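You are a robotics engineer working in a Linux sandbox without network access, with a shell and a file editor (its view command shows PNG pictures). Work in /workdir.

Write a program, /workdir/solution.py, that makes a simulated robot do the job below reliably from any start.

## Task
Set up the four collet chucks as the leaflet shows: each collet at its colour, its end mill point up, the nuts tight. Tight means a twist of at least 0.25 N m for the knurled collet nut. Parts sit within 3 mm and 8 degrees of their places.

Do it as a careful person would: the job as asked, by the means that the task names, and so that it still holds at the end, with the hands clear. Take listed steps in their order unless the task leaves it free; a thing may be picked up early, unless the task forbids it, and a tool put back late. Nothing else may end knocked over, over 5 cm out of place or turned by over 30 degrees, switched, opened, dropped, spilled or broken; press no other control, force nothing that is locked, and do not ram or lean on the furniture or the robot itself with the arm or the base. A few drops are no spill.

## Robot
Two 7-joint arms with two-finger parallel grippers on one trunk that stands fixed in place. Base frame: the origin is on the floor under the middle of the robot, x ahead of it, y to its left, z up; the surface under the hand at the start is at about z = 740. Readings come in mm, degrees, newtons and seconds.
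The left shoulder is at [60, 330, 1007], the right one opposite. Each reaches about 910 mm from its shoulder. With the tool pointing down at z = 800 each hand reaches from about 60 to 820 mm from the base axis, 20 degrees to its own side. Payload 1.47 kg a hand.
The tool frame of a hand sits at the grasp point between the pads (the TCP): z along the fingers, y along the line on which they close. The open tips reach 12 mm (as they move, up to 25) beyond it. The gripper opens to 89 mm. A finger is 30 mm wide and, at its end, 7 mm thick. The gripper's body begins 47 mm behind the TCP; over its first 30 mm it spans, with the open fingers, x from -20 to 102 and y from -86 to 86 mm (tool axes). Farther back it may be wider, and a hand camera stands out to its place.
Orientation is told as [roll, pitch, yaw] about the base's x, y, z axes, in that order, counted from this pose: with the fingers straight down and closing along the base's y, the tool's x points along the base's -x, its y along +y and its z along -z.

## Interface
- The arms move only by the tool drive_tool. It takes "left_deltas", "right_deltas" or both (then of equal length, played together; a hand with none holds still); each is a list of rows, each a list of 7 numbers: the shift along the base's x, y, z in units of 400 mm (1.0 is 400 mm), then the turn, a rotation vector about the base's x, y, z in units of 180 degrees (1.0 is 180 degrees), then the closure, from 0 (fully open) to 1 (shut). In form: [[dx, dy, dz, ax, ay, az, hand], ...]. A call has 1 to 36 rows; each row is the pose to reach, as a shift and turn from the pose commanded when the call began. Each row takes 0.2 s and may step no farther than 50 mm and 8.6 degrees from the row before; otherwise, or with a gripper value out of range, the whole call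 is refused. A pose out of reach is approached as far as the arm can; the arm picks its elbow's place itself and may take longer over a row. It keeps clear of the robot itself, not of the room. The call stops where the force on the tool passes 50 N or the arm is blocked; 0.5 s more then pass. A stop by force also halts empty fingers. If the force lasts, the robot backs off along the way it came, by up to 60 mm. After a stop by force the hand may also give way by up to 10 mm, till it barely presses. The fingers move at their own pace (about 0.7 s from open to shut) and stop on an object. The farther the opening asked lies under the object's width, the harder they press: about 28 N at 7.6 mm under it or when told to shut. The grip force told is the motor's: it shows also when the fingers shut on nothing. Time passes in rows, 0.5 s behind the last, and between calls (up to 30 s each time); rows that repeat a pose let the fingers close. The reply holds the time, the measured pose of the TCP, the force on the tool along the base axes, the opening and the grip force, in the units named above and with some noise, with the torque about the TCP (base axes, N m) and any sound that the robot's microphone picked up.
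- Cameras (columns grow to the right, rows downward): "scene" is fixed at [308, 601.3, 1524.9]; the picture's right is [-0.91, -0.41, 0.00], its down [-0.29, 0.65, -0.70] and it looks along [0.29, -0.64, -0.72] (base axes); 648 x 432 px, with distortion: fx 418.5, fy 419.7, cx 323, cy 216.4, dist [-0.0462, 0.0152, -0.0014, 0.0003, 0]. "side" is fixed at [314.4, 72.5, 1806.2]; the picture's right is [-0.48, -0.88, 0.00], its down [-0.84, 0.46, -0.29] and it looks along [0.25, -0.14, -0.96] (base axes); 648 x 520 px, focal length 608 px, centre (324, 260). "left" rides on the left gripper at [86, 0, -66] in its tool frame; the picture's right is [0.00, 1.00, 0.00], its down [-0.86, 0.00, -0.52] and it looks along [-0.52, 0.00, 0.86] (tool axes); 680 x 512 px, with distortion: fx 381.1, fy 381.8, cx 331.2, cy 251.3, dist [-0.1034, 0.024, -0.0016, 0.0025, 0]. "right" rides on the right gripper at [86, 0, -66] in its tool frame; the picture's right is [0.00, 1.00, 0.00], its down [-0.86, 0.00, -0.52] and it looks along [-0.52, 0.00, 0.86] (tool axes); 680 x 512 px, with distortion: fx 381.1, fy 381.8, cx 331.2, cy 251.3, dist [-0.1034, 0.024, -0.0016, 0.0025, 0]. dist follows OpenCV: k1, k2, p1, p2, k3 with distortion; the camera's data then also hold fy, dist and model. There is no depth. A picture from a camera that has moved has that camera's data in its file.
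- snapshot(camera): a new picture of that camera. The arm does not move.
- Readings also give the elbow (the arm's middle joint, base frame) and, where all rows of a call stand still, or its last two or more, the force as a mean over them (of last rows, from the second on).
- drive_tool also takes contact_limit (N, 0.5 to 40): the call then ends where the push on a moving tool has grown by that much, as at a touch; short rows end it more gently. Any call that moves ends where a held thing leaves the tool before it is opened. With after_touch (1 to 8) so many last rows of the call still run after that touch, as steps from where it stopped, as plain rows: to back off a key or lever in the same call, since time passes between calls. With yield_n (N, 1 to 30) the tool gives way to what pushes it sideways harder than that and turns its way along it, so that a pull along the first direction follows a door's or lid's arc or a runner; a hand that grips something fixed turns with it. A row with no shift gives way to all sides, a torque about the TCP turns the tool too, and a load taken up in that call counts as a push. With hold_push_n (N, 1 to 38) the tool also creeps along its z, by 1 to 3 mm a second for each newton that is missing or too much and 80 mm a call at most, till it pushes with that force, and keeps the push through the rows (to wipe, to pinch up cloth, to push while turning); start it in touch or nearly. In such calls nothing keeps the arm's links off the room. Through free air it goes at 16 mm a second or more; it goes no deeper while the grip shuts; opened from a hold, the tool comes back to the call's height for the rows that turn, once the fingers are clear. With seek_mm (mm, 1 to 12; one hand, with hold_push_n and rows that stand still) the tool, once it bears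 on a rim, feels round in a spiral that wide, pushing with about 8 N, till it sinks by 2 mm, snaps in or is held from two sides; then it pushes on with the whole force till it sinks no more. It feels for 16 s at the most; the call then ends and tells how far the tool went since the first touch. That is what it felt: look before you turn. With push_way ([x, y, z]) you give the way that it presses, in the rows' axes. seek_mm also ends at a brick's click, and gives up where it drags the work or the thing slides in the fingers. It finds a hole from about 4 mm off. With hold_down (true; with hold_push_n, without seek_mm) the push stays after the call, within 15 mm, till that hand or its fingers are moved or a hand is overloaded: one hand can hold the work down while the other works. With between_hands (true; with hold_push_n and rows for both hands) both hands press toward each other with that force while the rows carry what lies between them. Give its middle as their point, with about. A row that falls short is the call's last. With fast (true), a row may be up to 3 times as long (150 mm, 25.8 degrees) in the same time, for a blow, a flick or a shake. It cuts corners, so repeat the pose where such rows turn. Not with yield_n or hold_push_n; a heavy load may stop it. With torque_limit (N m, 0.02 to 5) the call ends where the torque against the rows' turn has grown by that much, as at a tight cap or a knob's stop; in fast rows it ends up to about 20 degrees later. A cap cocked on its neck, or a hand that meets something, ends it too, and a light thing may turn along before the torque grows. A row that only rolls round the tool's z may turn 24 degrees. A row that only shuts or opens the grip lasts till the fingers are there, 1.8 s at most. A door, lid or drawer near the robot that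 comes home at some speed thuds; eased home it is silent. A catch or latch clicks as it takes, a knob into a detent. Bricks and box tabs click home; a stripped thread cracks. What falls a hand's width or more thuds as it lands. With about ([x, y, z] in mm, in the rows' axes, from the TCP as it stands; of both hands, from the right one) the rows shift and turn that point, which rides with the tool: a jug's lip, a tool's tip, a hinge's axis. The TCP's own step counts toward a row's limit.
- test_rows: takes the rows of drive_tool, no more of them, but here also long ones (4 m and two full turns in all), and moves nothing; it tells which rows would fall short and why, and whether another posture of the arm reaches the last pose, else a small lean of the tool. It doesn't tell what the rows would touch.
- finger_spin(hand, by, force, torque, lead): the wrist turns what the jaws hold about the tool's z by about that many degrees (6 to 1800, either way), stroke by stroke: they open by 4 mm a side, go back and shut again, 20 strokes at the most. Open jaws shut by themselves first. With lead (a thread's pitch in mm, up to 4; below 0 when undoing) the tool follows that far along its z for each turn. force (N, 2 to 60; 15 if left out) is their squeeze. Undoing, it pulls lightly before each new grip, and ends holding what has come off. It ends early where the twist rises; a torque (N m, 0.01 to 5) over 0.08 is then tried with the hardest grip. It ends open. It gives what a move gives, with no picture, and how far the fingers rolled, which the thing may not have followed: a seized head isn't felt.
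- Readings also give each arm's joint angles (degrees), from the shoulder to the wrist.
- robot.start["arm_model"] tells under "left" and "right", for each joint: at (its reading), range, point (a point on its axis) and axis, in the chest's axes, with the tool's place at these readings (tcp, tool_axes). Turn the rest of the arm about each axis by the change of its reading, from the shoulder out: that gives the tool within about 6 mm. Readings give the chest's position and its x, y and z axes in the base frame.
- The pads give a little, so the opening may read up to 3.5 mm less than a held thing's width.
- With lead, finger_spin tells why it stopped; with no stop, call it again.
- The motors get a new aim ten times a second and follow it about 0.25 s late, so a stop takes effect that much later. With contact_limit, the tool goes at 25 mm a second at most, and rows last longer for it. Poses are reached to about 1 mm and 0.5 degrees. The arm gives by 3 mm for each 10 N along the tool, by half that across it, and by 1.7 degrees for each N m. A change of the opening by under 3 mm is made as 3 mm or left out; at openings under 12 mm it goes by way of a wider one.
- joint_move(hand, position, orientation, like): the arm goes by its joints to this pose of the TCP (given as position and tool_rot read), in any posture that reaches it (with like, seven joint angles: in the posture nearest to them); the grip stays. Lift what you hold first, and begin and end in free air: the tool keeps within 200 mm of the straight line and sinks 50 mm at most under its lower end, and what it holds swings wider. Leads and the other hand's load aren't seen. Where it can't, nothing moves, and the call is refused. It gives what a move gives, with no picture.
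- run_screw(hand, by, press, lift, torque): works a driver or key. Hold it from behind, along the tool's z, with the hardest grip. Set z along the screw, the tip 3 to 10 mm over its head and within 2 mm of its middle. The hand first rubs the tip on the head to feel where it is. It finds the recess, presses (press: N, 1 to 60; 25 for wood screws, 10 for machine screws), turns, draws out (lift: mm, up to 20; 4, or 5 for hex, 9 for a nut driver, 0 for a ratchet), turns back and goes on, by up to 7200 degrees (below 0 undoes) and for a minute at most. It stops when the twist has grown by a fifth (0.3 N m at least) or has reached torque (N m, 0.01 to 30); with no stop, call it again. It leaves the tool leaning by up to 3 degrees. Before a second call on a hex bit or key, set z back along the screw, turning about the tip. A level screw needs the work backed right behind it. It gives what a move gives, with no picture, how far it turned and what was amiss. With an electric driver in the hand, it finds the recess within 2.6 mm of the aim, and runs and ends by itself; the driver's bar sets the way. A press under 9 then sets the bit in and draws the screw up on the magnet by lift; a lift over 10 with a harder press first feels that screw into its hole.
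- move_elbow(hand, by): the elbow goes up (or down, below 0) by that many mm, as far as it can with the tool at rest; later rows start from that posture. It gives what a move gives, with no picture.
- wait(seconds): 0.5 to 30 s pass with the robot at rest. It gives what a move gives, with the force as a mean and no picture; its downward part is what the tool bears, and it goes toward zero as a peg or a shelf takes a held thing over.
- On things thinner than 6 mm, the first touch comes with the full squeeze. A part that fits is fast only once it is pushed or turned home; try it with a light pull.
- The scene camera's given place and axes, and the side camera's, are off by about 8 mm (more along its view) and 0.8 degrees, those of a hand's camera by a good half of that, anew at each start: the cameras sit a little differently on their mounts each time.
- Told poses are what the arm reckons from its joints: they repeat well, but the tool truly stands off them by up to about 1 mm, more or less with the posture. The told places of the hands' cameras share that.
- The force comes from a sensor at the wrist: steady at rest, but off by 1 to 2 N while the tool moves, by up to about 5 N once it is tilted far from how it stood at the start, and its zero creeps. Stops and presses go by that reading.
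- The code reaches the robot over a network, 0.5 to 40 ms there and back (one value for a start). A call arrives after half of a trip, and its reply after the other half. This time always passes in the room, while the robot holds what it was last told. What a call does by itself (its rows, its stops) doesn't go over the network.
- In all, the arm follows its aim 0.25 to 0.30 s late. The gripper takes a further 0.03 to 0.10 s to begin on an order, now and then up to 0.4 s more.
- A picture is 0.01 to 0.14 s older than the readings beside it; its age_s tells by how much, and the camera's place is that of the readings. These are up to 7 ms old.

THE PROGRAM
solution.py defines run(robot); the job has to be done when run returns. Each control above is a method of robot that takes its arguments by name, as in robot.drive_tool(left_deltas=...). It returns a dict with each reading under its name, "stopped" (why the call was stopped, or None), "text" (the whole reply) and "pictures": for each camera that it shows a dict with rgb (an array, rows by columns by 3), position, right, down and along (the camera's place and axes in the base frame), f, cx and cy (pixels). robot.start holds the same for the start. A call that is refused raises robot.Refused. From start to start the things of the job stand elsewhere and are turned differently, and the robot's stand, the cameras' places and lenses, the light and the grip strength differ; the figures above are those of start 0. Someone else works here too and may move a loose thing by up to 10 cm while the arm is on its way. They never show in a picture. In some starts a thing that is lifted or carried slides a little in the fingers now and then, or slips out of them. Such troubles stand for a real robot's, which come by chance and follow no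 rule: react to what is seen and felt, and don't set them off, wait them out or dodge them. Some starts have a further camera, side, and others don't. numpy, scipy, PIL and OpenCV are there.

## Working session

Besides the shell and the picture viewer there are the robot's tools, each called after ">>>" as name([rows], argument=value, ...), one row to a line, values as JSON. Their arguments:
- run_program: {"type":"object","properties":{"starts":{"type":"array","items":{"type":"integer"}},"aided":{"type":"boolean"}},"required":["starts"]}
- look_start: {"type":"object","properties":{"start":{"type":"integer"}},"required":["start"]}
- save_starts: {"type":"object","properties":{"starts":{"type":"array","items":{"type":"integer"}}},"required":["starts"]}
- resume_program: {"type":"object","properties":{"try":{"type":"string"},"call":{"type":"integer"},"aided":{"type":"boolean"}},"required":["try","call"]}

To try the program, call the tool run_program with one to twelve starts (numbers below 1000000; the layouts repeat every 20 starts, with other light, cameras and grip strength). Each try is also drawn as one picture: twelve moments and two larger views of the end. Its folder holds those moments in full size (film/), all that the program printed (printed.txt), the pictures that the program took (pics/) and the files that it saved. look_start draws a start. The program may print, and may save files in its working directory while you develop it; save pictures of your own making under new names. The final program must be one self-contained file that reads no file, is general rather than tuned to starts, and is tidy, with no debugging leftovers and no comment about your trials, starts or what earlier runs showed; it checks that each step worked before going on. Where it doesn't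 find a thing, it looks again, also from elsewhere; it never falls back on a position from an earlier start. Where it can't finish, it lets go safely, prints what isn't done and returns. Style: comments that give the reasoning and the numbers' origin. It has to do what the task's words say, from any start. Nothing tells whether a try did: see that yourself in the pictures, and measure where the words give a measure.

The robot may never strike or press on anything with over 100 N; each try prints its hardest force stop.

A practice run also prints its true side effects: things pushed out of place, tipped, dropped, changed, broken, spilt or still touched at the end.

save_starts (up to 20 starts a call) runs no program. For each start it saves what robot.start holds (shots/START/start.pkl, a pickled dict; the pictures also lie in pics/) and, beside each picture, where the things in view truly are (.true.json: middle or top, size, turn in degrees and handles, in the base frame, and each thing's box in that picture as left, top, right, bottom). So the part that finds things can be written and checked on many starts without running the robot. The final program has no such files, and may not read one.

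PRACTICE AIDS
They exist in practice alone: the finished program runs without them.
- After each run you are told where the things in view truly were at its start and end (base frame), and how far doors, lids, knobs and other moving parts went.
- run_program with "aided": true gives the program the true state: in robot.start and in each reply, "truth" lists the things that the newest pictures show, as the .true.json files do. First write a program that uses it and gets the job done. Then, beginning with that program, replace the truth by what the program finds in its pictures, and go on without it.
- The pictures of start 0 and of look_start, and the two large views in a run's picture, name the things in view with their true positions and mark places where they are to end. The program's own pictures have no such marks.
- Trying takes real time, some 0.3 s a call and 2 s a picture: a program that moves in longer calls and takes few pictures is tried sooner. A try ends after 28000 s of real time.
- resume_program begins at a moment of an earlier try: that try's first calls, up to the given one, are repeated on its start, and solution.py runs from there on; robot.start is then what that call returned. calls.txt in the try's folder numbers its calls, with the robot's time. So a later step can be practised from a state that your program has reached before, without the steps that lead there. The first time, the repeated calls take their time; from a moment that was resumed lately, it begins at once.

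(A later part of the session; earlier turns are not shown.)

```bash
cd /workdir && cat src/g_plan.py
```

```text
# ---------------------------------------------------------------- planning

# A tool pose (p, R), the place above it where the hand comes in, and the arm's posture there.
# Costs are in one currency: a millimetre of lacking clearance is worth about one.
Stance = namedtuple("Stance", "cost p R above q", defaults=(None,))

# How far over its seat a part may be let go: by then its socket guides it.
SLACK = {"chuck": 14.0, "collet": 12.0, "mill": 8.0, "nut": 6.0}
# A nut is turned with the tool upright, which at that height reaches 705 mm from its shoulder at full stretch.
COMFORT = 690.0
LEEWAY = 44.0   # the block may be drawn nearer by this much; the task allows 50 mm


class Grasp:
    """How a part sits in a hand: its foot and axis in the tool frame."""

    def __init__(self, part, foot, axis, width, opening):
        self.part, self.foot, self.axis, self.width, self.opening = part, foot, axis, width, opening

    def note(self, part, p, R):
        """Take over the pose of a part between the pads, which centre it and square it up."""
        axis = part.axis @ R
        self.axis = unit(axis * (LEFT if abs(axis[1]) > 0.8 else 1 - LEFT))
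        self.foot = (part.middle() - p) @ R * (1 - LEFT) - self.axis * part.shape.length / 2

    def carried(self, p, R):
        return self.part.moved(p + R @ self.foot, R @ self.axis)

    def pose(self, foot, axis, closing):
        """The tool's pose with the part at this foot and axis, and the jaws closing along this direction."""
        R = frames_about(axis, closing).T @ frames_about(self.axis, LEFT)
        return foot - R @ self.foot, R

    def lean(self):
        """The angle between the fingers and the part's axis; 0 from straight over its head."""
        return math.degrees(math.acos(np.clip(-self.axis[2], -1, 1)))

    def purchase(self, hold):
        """The length of the hold's band that lies well within the pads, which are 30 by 40 mm."""
        x, _, z = (self.foot + np.arange(hold.low + 0.5, hold.high)[:, None] * self.axis).T
        tip = tip_reach(self.width)
        return float(np.sum(ramp(np.minimum(15 - np.abs(x), np.minimum(tip - z, z - tip + 40)), 0.5, 2.5)))


def side_holds(part, lean):
    """Tool poses, each with a cost and its hold, that have the jaws across a part and the fingers
    at this angle to its axis (above 0: the camera toward its head)."""
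    sin, cos = math.sin(math.radians(lean)), math.cos(math.radians(lean))
    axis, beyond = np.array([sin, 0, -cos]), np.array([math.copysign(1, sin) * cos, 0, abs(sin)])
    for rank, hold in enumerate(part.shape.holds):
        # The finger's corner goes as far as the hold allows, and a slanting finger crosses the axis.
        station = hold.lowest + 15 * abs(sin) if abs(lean) <= 90 else hold.highest - 15 * abs(sin)
        grasp = Grasp(part, tip_reach(hold.width) * UP - station * axis - 12 * abs(sin) * beyond, axis, hold.width, 0)
        for angle in range(0, 360, 15):
            yield 8 * rank, hold, *grasp.pose(part.foot, part.axis, heading(angle) @ frames_about(part.axis, UP))


def end_holds(part):
    """The like with the jaws on a part's two ends, for one that has rolled against something."""
    hold = Hold(0, 14, part.shape.length, 0, 0)   # a pad need reach only just past the middle of an end
    if hold.width < FULL_OPENING - 5:
        for closing, lean, across in itertools.product((part.axis, -part.axis), (0, -6, 6, -15, 15, -30, 30, -45, 45), range(-18, 19)):
            R = turn(closing * lean) @ frames_about(closing, -UP)[[1, 2, 0]].T
            yield 0.05 * abs(lean) + 0.1 * abs(across), hold, part.middle() - R @ [across, 0, tip_reach(hold.width) - 10], R


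def strain(q):
    """Cost of a posture: a swung elbow, a stretched arm, a twisted or straight wrist."""
    return 0.05 * abs(q[2]) + 0.2 * max(65 - q[3], 0) + 0.02 * abs(q[4]) + 0.1 * max(40 - abs(q[5]), 0) + 0.02 * max(abs(q[6]) - 60, 0)


class Room:
    """What the arms keep clear of: the bench's surfaces, and a cloud of points on all that stands on it."""

    FAR = 40.0   # gaps beyond this aren't measured

    def __init__(self, bench, without=None):
        self.bench = bench
        leaflet = (bench.grid + UP * (TABLE + bench.leaflet[..., None]))[:, ::3][bench.leaflet[:, ::3] > 0]
        self.cloud = np.vstack([leaflet, *(fixture.rims() for fixture in bench.fixtures.values()),
                                *(part.surface() for part in bench.parts if part is not without)])

    def near(self, points, reach=FAR):
        high = self.cloud[self.cloud[:, 2] > points[:, 2].min() - reach]
        return high[np.all((high > points.min(0) - reach) & (high < points.max(0) + reach), axis=1)]

    def wall_gap(self, points):
        """A wall may stand at either end of the bench, with a window frame 30 mm proud of it higher up."""
        return np.min(np.minimum(points[:, 1] - self.bench.low[1], self.bench.high[1] - points[:, 1]) - 30 * ramp(points[:, 2], 900, 950))

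    def floor_gap(self, points):
        return np.min(points[:, 2] - self.bench.support(points))

    def hand_gap(self, p, R, opening, cloud=None):
        low, high, corners = hand_boxes(opening)
        corners = corners.reshape(-1, 3) @ R.T + p
        local = ((self.near(corners) if cloud is None else cloud) - p) @ R
        return min(np.maximum(low[:, None] - local, local - high[:, None]).max(axis=2).min(initial=self.FAR), self.wall_gap(corners))

    def hand_floor_gap(self, p, R, opening):
        return self.floor_gap(hand_boxes(opening)[2].reshape(-1, 3) @ R.T + p)

    def way_gap(self, p, R, way, opening):
        """The hand's least gap on its way in to a pose."""
        return min(self.hand_gap(p + way * rise, R, opening) for rise in (0, 8, 18, 30, 45, 65))

    def part_gap(self, part):
        return -part.depth_of(self.near(part.surface())).max(initial=-self.FAR)

    def link_gap(self, arm, q):
        links = arm.links(q)
        near = self.near(links, self.FAR + LINK_RADIUS)
        gap = np.linalg.norm(near - links[:, None], axis=2).min(initial=self.FAR + LINK_RADIUS)
        # The robot refuses to bring a link within some 220 mm of the other shoulder or the waiting hand.
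        other = np.linalg.norm(np.array([arm.shoulder, arm.rest]) * [1, -1, 1] - links[:, None], axis=2).min()
        return min(gap - 15, self.floor_gap(links) - 15, self.wall_gap(links) - 12, other - 180) - LINK_RADIUS - arm.caution

    def tool_gap(self, arm, p, R):
        """The gap of the hand as it is now, with its load, at this pose."""
        opening = round(arm.width)
        gap = min(self.hand_gap(p, R, opening), self.hand_floor_gap(p, R, opening))
        if arm.grasp:
            load = arm.grasp.carried(p, R)
            gap = min(gap, self.part_gap(load), self.floor_gap(load.surface()))
        return gap

    def best_stance(self, arm, stances, suits=None):
        """The cheapest of the stances, with the strain of the arm counted in; None if the arm can take none."""
        best = None
        for stance in sorted(stances, key=lambda stance: stance.cost):
            if best and stance.cost > best.cost - 0.5:
                break
            for q in arm.postures(stance.above, stance.R):
                low = arm.posture(stance.p, stance.R, q)
                gap = -1 if low is None else min(self.link_gap(arm, q), self.link_gap(arm, low))
                if gap > 0 and (not suits or suits(stance, low)):
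                    cost = stance.cost + max(strain(q), strain(low)) + 0.15 * max(20 - gap, 0) + 0.005 * np.abs(q - arm.q).max()
                    if not best or cost < best.cost:
                        best = stance._replace(cost=cost, q=q)
                    if gap > 10:
                        break
        return best

    def perches(self, arm, p, R, q, wish):
        """Stances over a pose, best about the wished rise, from which the arm may swing away; nearer the shoulder where need be."""
        inward, found = unit(flat(arm.shoulder - p)), []
        for rise in (0, 25, 50, 80, 120, 170, 230):
            for pull in (0, 0.4, 0.8):
                above = p + rise * (UP + pull * inward)
                high = arm.posture(above, R, q)
                if high is not None and self.link_gap(arm, high) > min(self.link_gap(arm, q), 0) - 5:
                    gaps = [self.tool_gap(arm, p + (above - p) * share, R) for share in np.linspace(0, 1, 2 + rise // 15)]
                    if min(gaps) > min(gaps[0], 10) - 3:
                        found.append(Stance(abs(rise - wish) + 20 * max(24 - gaps[-1], 0), p, R, above, high))
                    break
        return found or [Stance(0, p, R, p, q)]

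    def swing_clear(self, arm, a, b):
        """Whether the arm stays clear going straight from one set of joint angles to another."""
        sweep = np.abs(b - a) @ [12, 12, 7, 9, 4, 5, 2]   # about how many mm each joint's degree moves the hand
        gaps = np.array([(self.tool_gap(arm, *arm.forward(q)[:2]), self.link_gap(arm, q)) for q in (a, b)])
        least = np.minimum(gaps.min(axis=0) - 3, [18, -3])
        return all(self.tool_gap(arm, *arm.forward(q)[:2]) > least[0] and self.link_gap(arm, q) > least[1]
                   for q in np.linspace(a, b, 3 + int(sweep / 30))[1:-1])

    def route(self, arm, goal, refusals):
        """A clear way to a stance: a perch to rise to, the postures to swing through, and a perch to come down from.
        It is as low as can be; where the robot has refused that, higher, and then roundabout."""
        wish = 80 * min(refusals, 2)
        pairs = sorted(itertools.product(self.perches(arm, arm.p, arm.R, arm.q, wish), self.perches(arm, goal.above, goal.R, goal.q, wish)),
                       key=lambda pair: pair[0].cost + pair[1].cost)
        for start, end in pairs if refusals < 3 else ():
            if self.swing_clear(arm, start.q, end.q):
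                return start, [end.q], end
        # By way of a posture drawn at random, farther and farther off the straight way.
        rng = np.random.default_rng(refusals)
        for spread in np.linspace(8 + 3 * refusals, 40, 150):
            start, end = pairs[rng.integers(len(pairs))]
            via = np.clip((start.q + end.q) / 2 + spread * rng.normal(size=7), arm.limits[:, 0] + 15, arm.limits[:, 1] - 15)
            if via[3] > 45 and self.tool_gap(arm, *arm.forward(via)[:2]) > 24 and self.link_gap(arm, via) > 0 \
                    and self.swing_clear(arm, start.q, via) and self.swing_clear(arm, via, end.q):
                return start, [via, end.q], end
        raise Trouble(f"the {arm.side} arm finds no clear way")

    def off_the_wall(self, arm):
        """The posture that the steepest way out leads to, for an arm that stands too near a wall."""
        def gap(q):
            return min(self.link_gap(arm, q), self.tool_gap(arm, *arm.forward(q)[:2]) - 20)

        q, steps = arm.q, np.c_[list(itertools.product((0, -2, 2), repeat=3)), np.zeros((27, 4))]
        for _ in range(30):
            if gap(q) < 0:
                q = max(q + steps, key=gap)
        return q

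    def lookout(self, arm, target, distance, side, slant):
        """A stance whose camera looks at the target, from slant degrees off the vertical toward the bearing side.
        Where that can't be, the camera comes nearer to the middle of the arm's range."""
        wish = target + distance * (math.cos(math.radians(slant)) * UP + math.sin(math.radians(slant)) * heading(side))
        easy = np.array([500, 0.6 * arm.shoulder[1], 1040])
        for pull in (0, 0.12, 0.25, 0.4, 0.6, 0.8):
            eye, stances = wish + pull * (easy - wish), []
            for roll in range(-150, 181, 30):
                R = frames_about(unit(target - eye), heading(side - 90 + roll)).T @ CAMERA_AXES.T
                p = eye - R @ CAMERA_PLACE
                if R[2, 2] < -0.4 and self.tool_gap(arm, p, R) > 25:
                    stances.append(Stance(0.07 * abs(roll), p, R, p))
            stance = self.best_stance(arm, stances)
            if stance:
                return stance
        return None

    def grasps(self, part, holds):
        """Those of the holds that there is room for, as stances, each with its grasp. The room is one without that part."""
        surface, found = part.surface(), []
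        for cost, hold, p, R in holds:
            if R[2, 2] > -0.55 or abs(R[2, 1]) > 0.55:   # from above, with the jaws about level
                continue
            way = unit(UP - R[2, 1] * R[:, 1])
            # Only a thin end mill needs the tips right down on the bench.
            lack = max((0.5 if part.shape.kind == "mill" else 2.5) - self.hand_floor_gap(p, R, hold.width), 0) / way[2]
            for rise, spare in itertools.product((lack, lack + 3, lack + 7), (20, 11)):
                at, grasp = p + rise * way, Grasp(part, None, None, hold.width, min(hold.width + spare, FULL_OPENING))
                grasp.note(part, at, R)
                purchase = grasp.purchase(hold)
                if purchase < 3.5 or self.hand_gap(at, R, hold.width, surface) < -2:
                    break
                if self.hand_floor_gap(at, R, grasp.opening) < 0.3:
                    continue
                gap = min(self.way_gap(at, R, way, grasp.opening), self.hand_gap(at, R, hold.width) + 2,
                          *(self.hand_gap(at + way * up, R, grasp.opening, surface) + 3 for up in (0, 15, 30)))
                if gap > 1.5:
                    flaws = max(8 - purchase, 0) + 1.5 * max(7 - gap, 0) + 2 * (spare < 20) + 12 * abs(R[2, 1])
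                    found.append((Stance(cost + flaws, at, R, at + 50 * way), grasp))
                    if gap > 5:
                        break
        return found

    def fittings(self, grasp, socket):
        """Stances in which a grasp puts its part on its seat."""
        kind, block = grasp.part.shape.kind, self.bench.fixtures["block"]
        top = max([block.top + KEY_HEIGHT] + [part.at(part.shape.length)[2] for part in self.bench.fitted(socket)])
        stances = []
        for angle in range(0, 360, 15):
            p, R = grasp.pose(self.bench.seat(kind, socket), UP, heading(block.pose[2] + angle))
            loose = p + SLACK[kind] * UP
            gap = min(self.way_gap(loose, R, UP, grasp.opening), self.hand_floor_gap(loose, R, grasp.width),
                      self.hand_gap(loose, R, grasp.width) + 8)
            if gap > 3 and R[2, 2] < 0.1:
                stances.append(Stance(max(12 - gap, 0), p, R, p + (top + 18 - SEATS[kind]) * UP))
        return stances

    @cached_property
    def spots(self):
        """Places of bare mat that both arms reach easily, the roomiest first."""
        bench = self.bench
        taken = ~bench.inside(bench.grid) | ~ndimage.binary_closing(bench.mat, np.ones((21, 21))) | (bench.support(bench.grid + UP * 900) > TABLE)
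        taken[bench.cell(self.cloud)] = True
        room = ndimage.distance_transform_edt(~taken) * bench.CELL
        merit = np.minimum(room, 110) - 0.15 * np.linalg.norm(bench.grid - [400, 0, 0], axis=-1)
        spots = []
        for _ in range(4):
            spots.append(bench.grid[np.unravel_index(merit.argmax(), merit.shape)] + UP * TABLE)
            merit[np.linalg.norm(flat(spots[-1]) - bench.grid, axis=-1) < 70] = -np.inf
        return spots

    def set_downs(self, arm, grasp):
        """Stances that leave a grasp's part on the bench: standing if the grasp allows, else lying with its head to the arm,
        and failing that in any way that brings it down low."""
        shape, stances = grasp.part.shape, []
        for rank, spot in enumerate(self.spots):
            attitudes = [(0, UP, heading(angle)) for angle in range(0, 360, 30) if shape.kind != "mill"]
            for angle in (0, -45, 45, -90, 90):
                head = heading(bearing(arm.shoulder - spot) + angle)
                attitudes += [(8 + 0.04 * abs(angle), head, np.cross(head, UP) * sign) for sign in (1, -1)]
            poses = [(cost, *grasp.pose(spot + shape.rest_height(axis) * UP - axis * shape.length / 2, axis, closing))
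                     for cost, axis, closing in attitudes if grasp.axis[1] == 0]
            for yaw, lean in itertools.product(range(0, 360, 90), (0, -30, 30)):
                R = tool_axes(yaw, lean)
                load = grasp.carried(np.zeros(3), R)
                under = shape.rest_height(load.axis) - load.middle()[2]
                fall = max(-(hand_boxes(grasp.width)[2] @ R[2]).min() - under, 0)
                poses.append((25 + fall + 0.05 * abs(lean), spot + (under + fall) * UP, R))
            for cost, p, R in poses:
                if R[2, 2] < -0.55 and self.hand_floor_gap(p, R, grasp.width) > -3 \
                        and min(self.way_gap(p, R, UP, grasp.opening), self.part_gap(grasp.carried(p, R))) > 12:
                    stances.append(Stance(cost + rank, p, R, p + 40 * UP))
        return stances

    def block_goals(self, arms, home):
        """Poses near its home to which the block can be dragged to bring its sockets nearer, the best first."""
        block = self.bench.fixtures["block"]
        others = [part.surface() for part in self.bench.parts if part.socket is None]
        others += [fixture.rims() for fixture in self.bench.fixtures.values() if fixture is not block]
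        others = np.vstack([*others, self.bench.grid[self.bench.leaflet > 0][::5]])

        def gap(pose):
            local = np.abs((others - [*pose[:2], 0]) @ turn(UP * pose[2]))
            plate = block.place(box_corners((-BLOCK_PLATE[0], -BLOCK_PLATE[1], 0), (*BLOCK_PLATE[:2], 0)), pose)
            return min(np.max(local[:, :2] - BLOCK_PLATE[:2], axis=1).min(), plate[:, 0].min() - self.bench.low[0])

        moves = np.array([(*(length * heading(angle))[:2], yaw) for length in (LEEWAY / 2, 0.75 * LEEWAY, LEEWAY)
                          for angle in range(90, 271, 10) for yaw in range(-20, 21, 5)])
        least, now, goals = min(gap(block.pose) - 1.5, 8), stretch(block, block.pose, arms), []
        for pose in home + moves:
            reach, move = stretch(block, pose, arms), pose - block.pose
            if reach < now - 4 and all(gap(block.pose + move * share) > least for share in np.linspace(0.1, 1, 6)):
                goals.append((max(reach, COMFORT - 30) + 0.1 * np.linalg.norm(move[:2]) + 3 * abs(move[2]) + max(25 - gap(pose), 0), pose))
        return [pose for _, pose in sorted(goals, key=lambda goal: goal[0])]

    def block_hold(self, arm, goal):
        """A stance with the jaws across the block's body, from which the arm can drag it to the goal."""
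        block, stances = self.bench.fixtures["block"], []
        for station, flip, lean in itertools.product(range(-120, 121, 40), (0, 180), (0, 25, 45)):
            R = tool_axes(block.pose[2] + flip, lean)
            p = block.place([station, 0, -22])
            gap = min(self.way_gap(p, R, UP, FULL_OPENING), self.hand_floor_gap(p, R, 2 * block.width + 2))
            if gap > 3:
                stances.append(Stance(0.04 * abs(station) + 0.1 * lean + max(8 - gap, 0), p, R, p + 90 * UP))

        def suits(stance, q):
            for p, R in dragged(block, stance.p, stance.R, goal, 6):
                turned, q = q[6], arm.posture(p, R, q)
                if q is None or abs(q[6] - turned) > 90 or self.link_gap(arm, q) < 0 or others.hand_gap(p, R, FULL_OPENING) < 5:
                    return False
            return True

        others = Room(self.bench)
        others.cloud = others.cloud[np.any(np.abs(block.local(others.cloud)[:, :2]) > np.add(BLOCK_PLATE[:2], 1), axis=1)]
        return self.best_stance(arm, stances, suits)


def stretch(block, pose, arms):
    """With the block at this pose: how far its least handy socket is from the nearer shoulder."""
    return max(min(np.linalg.norm(flat(block.place([x, 0, 0], pose) - arm.shoulder)) for arm in arms) for x in SOCKETS)


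def dragged(block, p, R, goal, count):
    """The poses of a tool that holds the block on its way to the goal."""
    held = block.local(p)
    return [(block.place(held, pose), turn(UP * (pose[2] - block.pose[2])) @ R) for pose in np.linspace(block.pose, goal, count + 1)[1:]]
```

```bash
cd /workdir && cat src/d_things.py src/e_parts.py
```

```text
# ---------------------------------------------------------------- block, tray and rack

TABLE = 740.0
COLOURS = ("red", "yellow", "green", "blue")   # along the block, which labels them 6, 8, 10 and 12 mm
SOCKETS = (-105.0, -35.0, 35.0, 105.0)
# Half length, half width and height of the top face, all measured in calibrated pictures.
FIXTURES = {"block": (140.0, 35.0, 802.0), "tray": (132.5, 94.0, 756.0), "rack": (85.0, 79.0, 804.0)}
BLOCK_PLATE = (152.0, 55.0, 748.0)
KEY_HEIGHT = 6.0                                     # two keys beside each socket take the slots in a chuck's flange
AREA = np.array([[200.0, -720.0], [960.0, 720.0]])   # what the two arms can see of the bench


def area_grid(cell):
    x, y = np.meshgrid(*(np.arange(*AREA[:, k], cell) for k in (0, 1)), indexing="ij")
    return np.dstack([x, y, np.zeros_like(x)])


def stroke(a, b, step=5.0):
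    """Points and tangents on a straight edge in the plane z = 0, clear of its corners."""
    a, b = np.array([*a, 0.0]), np.array([*b, 0.0])
    n = max(1, round(np.linalg.norm(b - a) / step))
    return np.c_[a + np.outer((np.arange(n) + 0.5) / n, b - a), np.tile(unit(b - a), (n, 1))]


def rectangle(a, b):
    corners = [(-a, -b), (a, -b), (a, b), (-a, b), (-a, -b)]
    return np.vstack([stroke(*pair) for pair in zip(corners, corners[1:])])


class Fixture:
    def __init__(self, name, pose):
        self.name, self.pose = name, np.array(pose, float)   # x, y and the yaw of its length
        self.length, self.width, self.top = FIXTURES[name]
        edges = [rectangle(self.length, self.width)]
        if name == "block":
            for x in SOCKETS:   # the colour tabs are 48 by 8 mm
                edges += [stroke((x - 24, -27), (x + 24, -27))]
                edges += [stroke((x + end, -28.5), (x + end, -33.5), 1.7) for end in (-24, 24)]
        self.edges = np.vstack(edges)

    def place(self, local, pose=None):
        """Base coordinates of points given from the middle of the top face."""
        x, y, yaw = self.pose if pose is None else pose
        return np.asarray(local, float) @ turn(UP * yaw).T + [x, y, self.top]

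    def local(self, points):
        return (points - self.place([0, 0, 0])) @ turn(UP * self.pose[2])

    def socket(self, index):
        return self.place([SOCKETS[index], 0, 0])

    def corners(self):
        return self.place([[x * self.length, y * self.width, 0] for x, y in ((-1, -1), (1, -1), (1, 1), (-1, 1))])

    def box(self, margin):
        """The corners of a box round it, down to the bench."""
        a, b = self.length + margin, self.width + margin
        return self.place(box_corners((-a, -b, TABLE - self.top), (a, b, 0)))

    def rims(self):
        """Points on the edges that a hand could brush."""
        rims = [self.place(self.edges[:, :3])]
        if self.name == "block":
            rims.append(self.place(rectangle(*BLOCK_PLATE[:2])[:, :3] + UP * (BLOCK_PLATE[2] - self.top)))
            rims.append(self.place([[x + dx, y, KEY_HEIGHT] for x in SOCKETS for dx in (-7, 0, 7) for y in (-24, -17, 17, 24)]))
        return np.vstack(rims)

    def outline(self, pose):
        """Points and tangents on its edges, were it at this pose."""
        return self.place(self.edges[:, :3], pose), self.edges[:, 3:] @ turn(UP * pose[2]).T

    def fit(self, views, reaches, stiffness=0.1):
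        """Move the pose onto the edges in the views; gives the share of the edges that was found."""
        self.pose, share = fit_edges(views, self.pose, lambda _, view: lambda pose: (*self.outline(pose), view.mount), reaches, stiffness)
        return share


def calibrate(fixtures, mounts, views):
    """Fit the fixtures' poses together with the mounts of the cameras that took the views; gives the share of edges found.
    Only with the fixtures all over the pictures does a camera's roll show apart from their yaw."""
    first = 3 * len(fixtures)
    stiffness = [0.1] * first + [0.3, 0.3, 0.3, 3, 3, 3] * len(mounts)

    def edges(_, view):
        k = first + 6 * [mount is view.mount for mount in mounts].index(True)
        return lambda v: (*map(np.vstack, zip(*map(Fixture.outline, fixtures, v[:first].reshape(-1, 3)))), v[k:k + 6])

    values = np.concatenate([*(fixture.pose for fixture in fixtures), *mounts])
    # A mount may be 10 mm off, enough to mistake one edge for the next, so each is tried from several guesses.
    for k, mount in enumerate(mounts):
        own = [view for view in views if view.mount is mount]
        guesses = np.tile(values, (9, 1))
        guesses[1:, first + 6 * k:first + 6 * k + 3] += box_corners((-4, -4, -5), (4, 4, 5))
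        values = max((fit_edges(own, guess, edges, (10, 7, 5, 3), stiffness) for guess in guesses), key=lambda fit: fit[1])[0]
    values, share = fit_edges(views, values, edges, (6, 4, 3, 2, 2), stiffness)
    for fixture, pose in zip(fixtures, values[:first].reshape(-1, 3)):
        fixture.pose = pose
    for mount, found in zip(mounts, values[first:].reshape(-1, 6)):
        mount[:] = found
    return share


def find_fixture(name, views):
    """Slide the top face's pattern of colours over the bench at every turn. None if it fits nowhere."""
    a, b, top = FIXTURES[name]
    if name == "block":
        spots = [(colour, x + dx, -31, 1 / 12) for colour, x in zip(COLOURS, SOCKETS) for dx in (-16, 0, 16)]
    else:
        rim = [(x, y) for x in np.linspace(-1, 1, 6) for y in np.linspace(-1, 1, 6) if max(abs(x), abs(y)) == 1]
        spots = [("wood", x * (a - 9), y * (b - 9), 1 / 20) for x, y in rim]
        spots += [("wood", x * (a + 12), y * (b + 12), -1 / 20) for x, y in rim]
    cell = 4.0
    grid = area_grid(cell) + UP * top
    totals, count = {colour: 0.0 for colour, *_ in spots}, 1e-3
    for view in views:
        pixels = view.project(grid)
        seen = view.pick(view.free, pixels) / 255
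        count = count + seen
        for colour in totals:
            totals[colour] = totals[colour] + seen * view.pick(view.likeness(colour), pixels) / 255
    pad = 50
    layers = {colour: np.pad(cv2.GaussianBlur(total / np.maximum(count, 1), (0, 0), 1.0), pad) for colour, total in totals.items()}
    best = (-1.0, None)
    for yaw in range(0, 360 if name == "block" else 180, 2):
        score = np.zeros(grid.shape[:2], np.float32)
        for colour, x, y, weight in spots:
            i, j = pad + np.round((turn(UP * yaw) @ [x, y, 0])[:2] / cell).astype(int)
            score += weight * layers[colour][i:i + score.shape[0], j:j + score.shape[1]]
        at = np.unravel_index(score.argmax(), score.shape)
        best = max(best, (float(score[at]), (*grid[at][:2], yaw)))
    return Fixture(name, best[1]) if best[0] > 0.2 else None

# ---------------------------------------------------------------- the parts

SPOT_CELL, SPOT_HEIGHTS = 3.0, np.arange(TABLE + 3, 870, 6.0)


# A band (from, to) that the pads can hold, its width, and how far fingers may reach toward the foot and toward the head.
Hold = namedtuple("Hold", "low high width lowest highest")


def ring(height, radius, turns):
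    return np.stack(np.broadcast_arrays(radius * np.cos(turns), radius * np.sin(turns), height), axis=-1).reshape(-1, 3)


class Shape:
    """A turned part. Its outline runs round the cut through one wall as (height over the foot, radius, mark);
    a mark names the colour of the face that follows, with "|" in front where the corner shows as a circle."""

    ANGLE_STEP, EDGE_POINTS, FACE_POINTS = 6, 80, 20

    def __init__(self, kind, outline, markers, holds, lying_rise=0.0):
        self.kind, self.holds = kind, [Hold(*hold) for hold in holds]
        self.markers = markers         # (colour, height, radius) of patches that give the part away
        self.lying_rise = lying_rise   # the upward share of its axis when it lies on its side
        self.outline = np.array([corner[:2] for corner in outline], float)
        self.length, self.radius = self.outline.max(0)
        self.outside = self.outline[:self.outline[:, 0].argmax() + 1]
        self.marks = [corner[2] for corner in outline]
        self.colours = sorted({mark.strip("|") for mark in self.marks} - {""})
        # The cut as a raster of quarter millimetres, a little lean so that no face hides itself, and 2 mm stout.
        cut = cv2.fillPoly(np.zeros((round(4 * self.length) + 25, round(4 * self.radius) + 13), np.uint8),
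                           [np.round(4 * self.outline[:, ::-1] + [0, 12]).astype(np.int32)], 1)
        self.lean, self.stout = cv2.erode(cut, np.ones((3, 3), np.uint8)), cv2.dilate(cut, np.ones((17, 17), np.uint8))
        aspects = [self.aspect(math.radians(angle)) for angle in range(0, 181, self.ANGLE_STEP)]
        self.edges, self.faces, self.face_weights = (np.array(column, np.float32) for column in zip(*aspects))

    def radius_at(self, heights):
        return np.interp(heights, *self.outside.T)

    def aspect(self, angle):
        """What shows from this angle off the axis: points with tangents on the edges,
        and for each colour points on its faces, followed by as many just beside the part."""
        eye = np.array([math.sin(angle) + 1e-6, 0, math.cos(angle)])

        def clear(points, solid, start):
            way = points[:, None, :3] + np.arange(start, self.length + 20)[:, None] * eye
            cell = np.round(4 * np.dstack([way[..., 2] + 3, np.hypot(way[..., 0], way[..., 1])])).astype(int)
            cell = np.clip(cell, 0, np.array(solid.shape) - 1)
            return points[~solid[cell[..., 0], cell[..., 1]].any(axis=1)]

        def spread(points, count, sizes=None):
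            if not len(points):
                return np.zeros((count, 3))
            total = np.cumsum(np.ones(len(points)) if sizes is None else sizes)
            return points[np.searchsorted(total, (np.arange(count) + 0.5) / count * total[-1])]

        edges, faces, beside = [], {c: [] for c in self.colours}, {c: [] for c in self.colours}
        slopes = unit(np.roll(self.outline, -1, axis=0) - self.outline)
        for k, (a, mark) in enumerate(zip(self.outline, self.marks)):
            b, (rise, widening) = self.outline[(k + 1) % len(self.marks)], slopes[k]

            def facing(turns, slope=slopes[k]):
                return slope[0] * np.cos(turns) * eye[0] - slope[1] * eye[2]

            turns = np.linspace(0, 2 * np.pi, round(2 * np.pi * a[1]), endpoint=False)
            if not mark.startswith("|"):   # a soft corner shows only where it is the part's contour
                turns = turns[(facing(turns) > 0) != (facing(turns, slopes[k - 1]) > 0)]
            edges.append(np.c_[ring(*a, turns), -np.sin(turns), np.cos(turns), 0 * turns])
            heights, radii = np.linspace(a, b, round(np.linalg.norm(b - a)) + 2)[1:-1].T
            grazing = widening * eye[2] / (rise * eye[0]) if rise > 0 else 2
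            if abs(grazing) < 1:   # the two lines along which the eye grazes a cone
                for side in np.array([-1, 1]) * math.acos(grazing):
                    tangent = [widening * math.cos(side), widening * math.sin(side), rise]
                    edges.append(np.c_[ring(heights, radii, side), np.tile(tangent, (len(radii), 1))])
            if mark.strip("|"):
                turns = np.linspace(0, 2 * np.pi, 23, endpoint=False)
                faces[mark.strip("|")].append(ring(heights[:, None], radii[:, None], turns[facing(turns) > 0.35]))
                around = np.linspace(min(a[0], b[0]) - 3, max(a[0], b[0]) + 3, 5)[:, None]
                beside[mark.strip("|")].append(ring(around, self.radius_at(around) + 4, turns))
        edges = clear(np.vstack(edges), self.lean, 1.0)
        faces = [clear(np.vstack(faces[c]), self.lean, 1.0) for c in self.colours]
        beside = [clear(np.vstack(beside[c]), self.stout, -self.length - 20) for c in self.colours]
        return (spread(edges, self.EDGE_POINTS, np.linalg.norm(np.cross(edges[:, 3:], eye), axis=1)),
                [np.vstack([spread(on, self.FACE_POINTS), spread(off, self.FACE_POINTS)]) for on, off in zip(faces, beside)],
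                [min(1, len(on) / 30) for on in faces])

    def facing(self, view, feet, axes):
        """For parts at these poses: which aspect the view has of each, and that aspect's frame."""
        toward = unit(view.pose()[0] - feet - axes * self.length / 2)
        angle = np.degrees(np.arccos(np.clip(np.sum(toward * axes, axis=-1), -1, 1)))
        return np.round(angle / self.ANGLE_STEP).astype(int), frames_about(axes, toward)

    def rate(self, views, feet, axes, blur):
        """How well each pose explains the pictures: up to 1 for the agreement of the edges and 0.4 for that of the colours."""
        edge_sum = edge_count = colour_sum = colour_count = 0.0
        signs = np.repeat(np.float32([1, -1]), self.FACE_POINTS)
        for view in views:
            aspect, frames = self.facing(view, feet, axes)
            frames, origins, edges = frames.astype(np.float32), feet[:, None].astype(np.float32), self.edges[aspect]
            points = origins + edges[..., :3] @ frames
            pixels = view.project(points)
            du, dv = np.moveaxis(view.project(points + 0.5 * edges[..., 3:] @ frames) - pixels, -1, 0)
            field = (view.pick(view.edge_field(blur), pixels) - 128) / 127
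            agreement = (field[..., 0] * (dv * dv - du * du) - 2 * field[..., 1] * du * dv) / (du * du + dv * dv + 1e-9)
            seen = view.shows(points, pixels)
            edge_sum, edge_count = edge_sum + np.mean(agreement * seen, axis=1), edge_count + np.mean(seen, axis=1)
            for k, colour in enumerate(self.colours):
                points = origins + self.faces[aspect, k] @ frames
                pixels = view.project(points)
                seen, weight = view.shows(points, pixels), self.face_weights[aspect, k]
                if colour == "steel":   # bright while it lies and mirrors the ceiling; upright it mirrors the bench
                    colour, weight = "bright", weight * (1 - axes[:, 2] ** 2)
                colour_sum = colour_sum + weight * ((view.pick(view.likeness(colour), pixels) * seen) @ signs) / (255 * self.FACE_POINTS)
                colour_count = colour_count + weight * np.mean(seen, axis=1)
        # Half a view of nothing is counted in, so that little evidence can't make a high mark.
        return edge_sum / (edge_count + 0.5) + 0.4 * colour_sum / (colour_count + 0.5)

    def rest_height(self, axes):
        """Height of the middle over a level surface that the part touches."""
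        upward = axes[..., 2:]
        return np.max((self.length / 2 - self.outside[:, 0]) * upward + self.outside[:, 1] * np.sqrt(np.maximum(1 - upward ** 2, 0)), axis=-1)


def make_shapes():
    """Sizes in mm, measured in calibrated pictures of the parts."""
    shapes = {
        "chuck": Shape("chuck", [(0, 4, ""), (0, 8, "|steel"), (48, 15.9, ""), (48, 23, "|dark"), (53.3, 23, "|"), (57, 19.5, ""),
                                 (60.5, 23, "|dark"), (65.7, 23, "|dark"), (65.7, 16, "|steel"), (88, 16, "|"), (103, 16, ""),
                                 (104, 15.4, "|"), (104, 13.2, "|"), (72, 8, ""), (72, 4, "")],
                       [("foreign", 64, 20), ("bright", 78, 12)], [(68, 104, 32, 70, 102), (48, 66, 46, 42, 72)]),
        "nut": Shape("nut", [(0, 16.3, "|dark"), (0, 19.6, "|"), (1.5, 21, "dark"), (15, 21, "dark"), (22, 16.8, "|dark"), (22, 8.6, "|"),
                             (18, 8.6, "|"), (18, 16.3, "dark")], [("foreign", 11, 16)], [(1.5, 15, 42, 3, 18)])}
    for colour, bore, length, flutes, coat in zip(COLOURS, (6, 8, 10, 12), (57, 63, 72, 83), (16, 20, 22, 24), ("dark", "gold", "dark", "bright")):
        r = bore / 2
        shapes[f"{colour} collet"] = Shape(
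            "collet", [(0, r, "|bright"), (0, 8.8, "|steel"), (24.5, 12.5, ""), (26.6, 12.2, "|" + colour), (31, 12.7, colour),
                       (34, 11.3, "|" + colour), (34, r, "|")], [(colour, 31, 9), ("foreign", 17, 11)], [(24, 32, 25.4, 21.5, 33)], 0.15)
        shapes[f"{colour} mill"] = Shape(
            "mill", [(0, 0, ""), (0, r, "|steel"), (length - flutes, r, "|" + coat), (length, r, coat), (length, 0, "")],
            [("foreign", length - flutes / 2, r), ("bright", 3, r)],
            [(0, length, bore, length - 22, 22), (0, length, bore, length / 2 - 15, length / 2 + 15)])
    return shapes


class Part:
    def __init__(self, name, shape, foot, axis):
        self.name, self.shape, self.foot, self.axis = name, shape, np.array(foot, float), unit(axis)
        self.score = 0.0       # how well it matched the pictures
        self.sure = False      # whether its attitude is known well enough to plan a grasp
        self.socket = None     # the block's socket, once it is fitted there

    def moved(self, foot, axis):
        return Part(self.name, self.shape, foot, axis)

    def at(self, height):
        return self.foot + height * self.axis

    def middle(self):
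        return self.at(self.shape.length / 2)

    def surface(self):
        """Points all over the outside, about 3 mm apart."""
        shape = self.shape
        heights = np.linspace(0.01, shape.length - 0.01, round(shape.length / 3) + 1)[:, None]
        turns = np.linspace(0, 2 * np.pi, round(2 * shape.radius) + 2, endpoint=False)
        return self.foot + ring(heights, shape.radius_at(heights), turns) @ frames_about(self.axis, UP)

    def depth_of(self, points):
        """How far inside the part's outer surface each point lies (below 0 outside)."""
        heights = (points - self.foot) @ self.axis
        radii = np.linalg.norm(points - self.foot - heights[..., None] * self.axis, axis=-1)
        return np.minimum(self.shape.radius_at(heights) - radii, np.minimum(heights, self.shape.length - heights))

    def overlaps(self, other):
        apart = np.linalg.norm(self.middle() - other.middle())
        if not 5 < apart < (self.shape.length + other.shape.length) / 2 + 25:
            return apart <= 5
        return max(np.mean(self.depth_of(other.surface()) > 1), np.mean(other.depth_of(self.surface()) > 1)) > 0.08

    def fit(self, views, reaches, ways=None, pivot=None):
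        """Move the part onto the edges in the views. Each of the ways is a shift (mm) and a turn (degrees) about the
        pivot, as large as a pixel's worth of evidence may make it; if none are given the part is free."""
        shape, foot, axis = self.shape, self.foot, self.axis
        pivot = self.middle() if pivot is None else pivot
        if ways is None:
            ways = np.vstack([3.3 * np.eye(3, 6), np.c_[np.zeros((2, 3)), 20 * frames_about(axis, UP)[:2]]])

        def pose(values):
            move = values @ ways
            tilt = turn(move[3:])
            return pivot + move[:3] + tilt @ (foot - pivot), tilt @ axis

        def edges(values, view):
            aspect, frame = shape.facing(view, *pose(values))
            local = shape.edges[aspect]

            def model(changed):
                foot, tilted = pose(changed)
                moved = frames_about(tilted, frame[0])
                return foot + local[:, :3] @ moved, local[:, 3:] @ moved, view.mount
            return model

        self.foot, self.axis = pose(fit_edges(views, np.zeros(len(ways)), edges, reaches, 1.0)[0])


def best_views(views, point, count=5):
    """The nearest views that show a point and its surroundings."""
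    around = point + 20 * np.array([[0, 0, 0], [1, 0, 0], [-1, 0, 0], [0, 1, 0], [0, -1, 0]])
    ranked = [(np.linalg.norm(view.pose()[0] - point) / share, k) for k, view in enumerate(views)
              for share in [view.shows(around).mean()] if share > 0.5]
    return [views[k] for _, k in sorted(ranked)[:count]]


def colour_volume(views, covers, colour, low, high):
    """For each place over the bench, in layers: how much of this colour the views that show it see there."""
    size = tuple(int(n) for n in (high - low)[::-1] / SPOT_CELL)
    total, seen = np.zeros((2, len(SPOT_HEIGHTS), *size[::-1]), np.float32)
    for view, cover in zip(views, covers):
        likeness = view.likeness(colour)
        for k, z in enumerate(SPOT_HEIGHTS):
            plane = view.plane(low, z, SPOT_CELL)
            shown = cv2.warpPerspective(cover, plane, size, flags=cv2.WARP_INVERSE_MAP, borderValue=255) < z - 700
            total[k] += shown * cv2.warpPerspective(likeness, plane, size, flags=cv2.WARP_INVERSE_MAP | cv2.INTER_LINEAR)
            seen[k] += shown
    return total / (255 * (seen + 0.7))


def marker_spots(volume, radius, low):
    """Places in a colour volume with a patch of this size, the clearest first."""
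    contrast = np.array([cv2.GaussianBlur(layer, (0, 0), 0.65 * radius / SPOT_CELL)
                         - 0.9 * cv2.GaussianBlur(layer, (0, 0), 1.6 * radius / SPOT_CELL) for layer in volume])
    span = 2 * round(max(radius, 6) / SPOT_CELL) + 1
    peaks = np.argwhere((contrast == ndimage.maximum_filter(contrast, (5, span, span))) & (contrast > 0.02))
    peaks = peaks[np.argsort(-contrast[tuple(peaks.T)])]
    return np.c_[low + SPOT_CELL * peaks[:, 1:], SPOT_HEIGHTS[peaks[:, 0]]]
```

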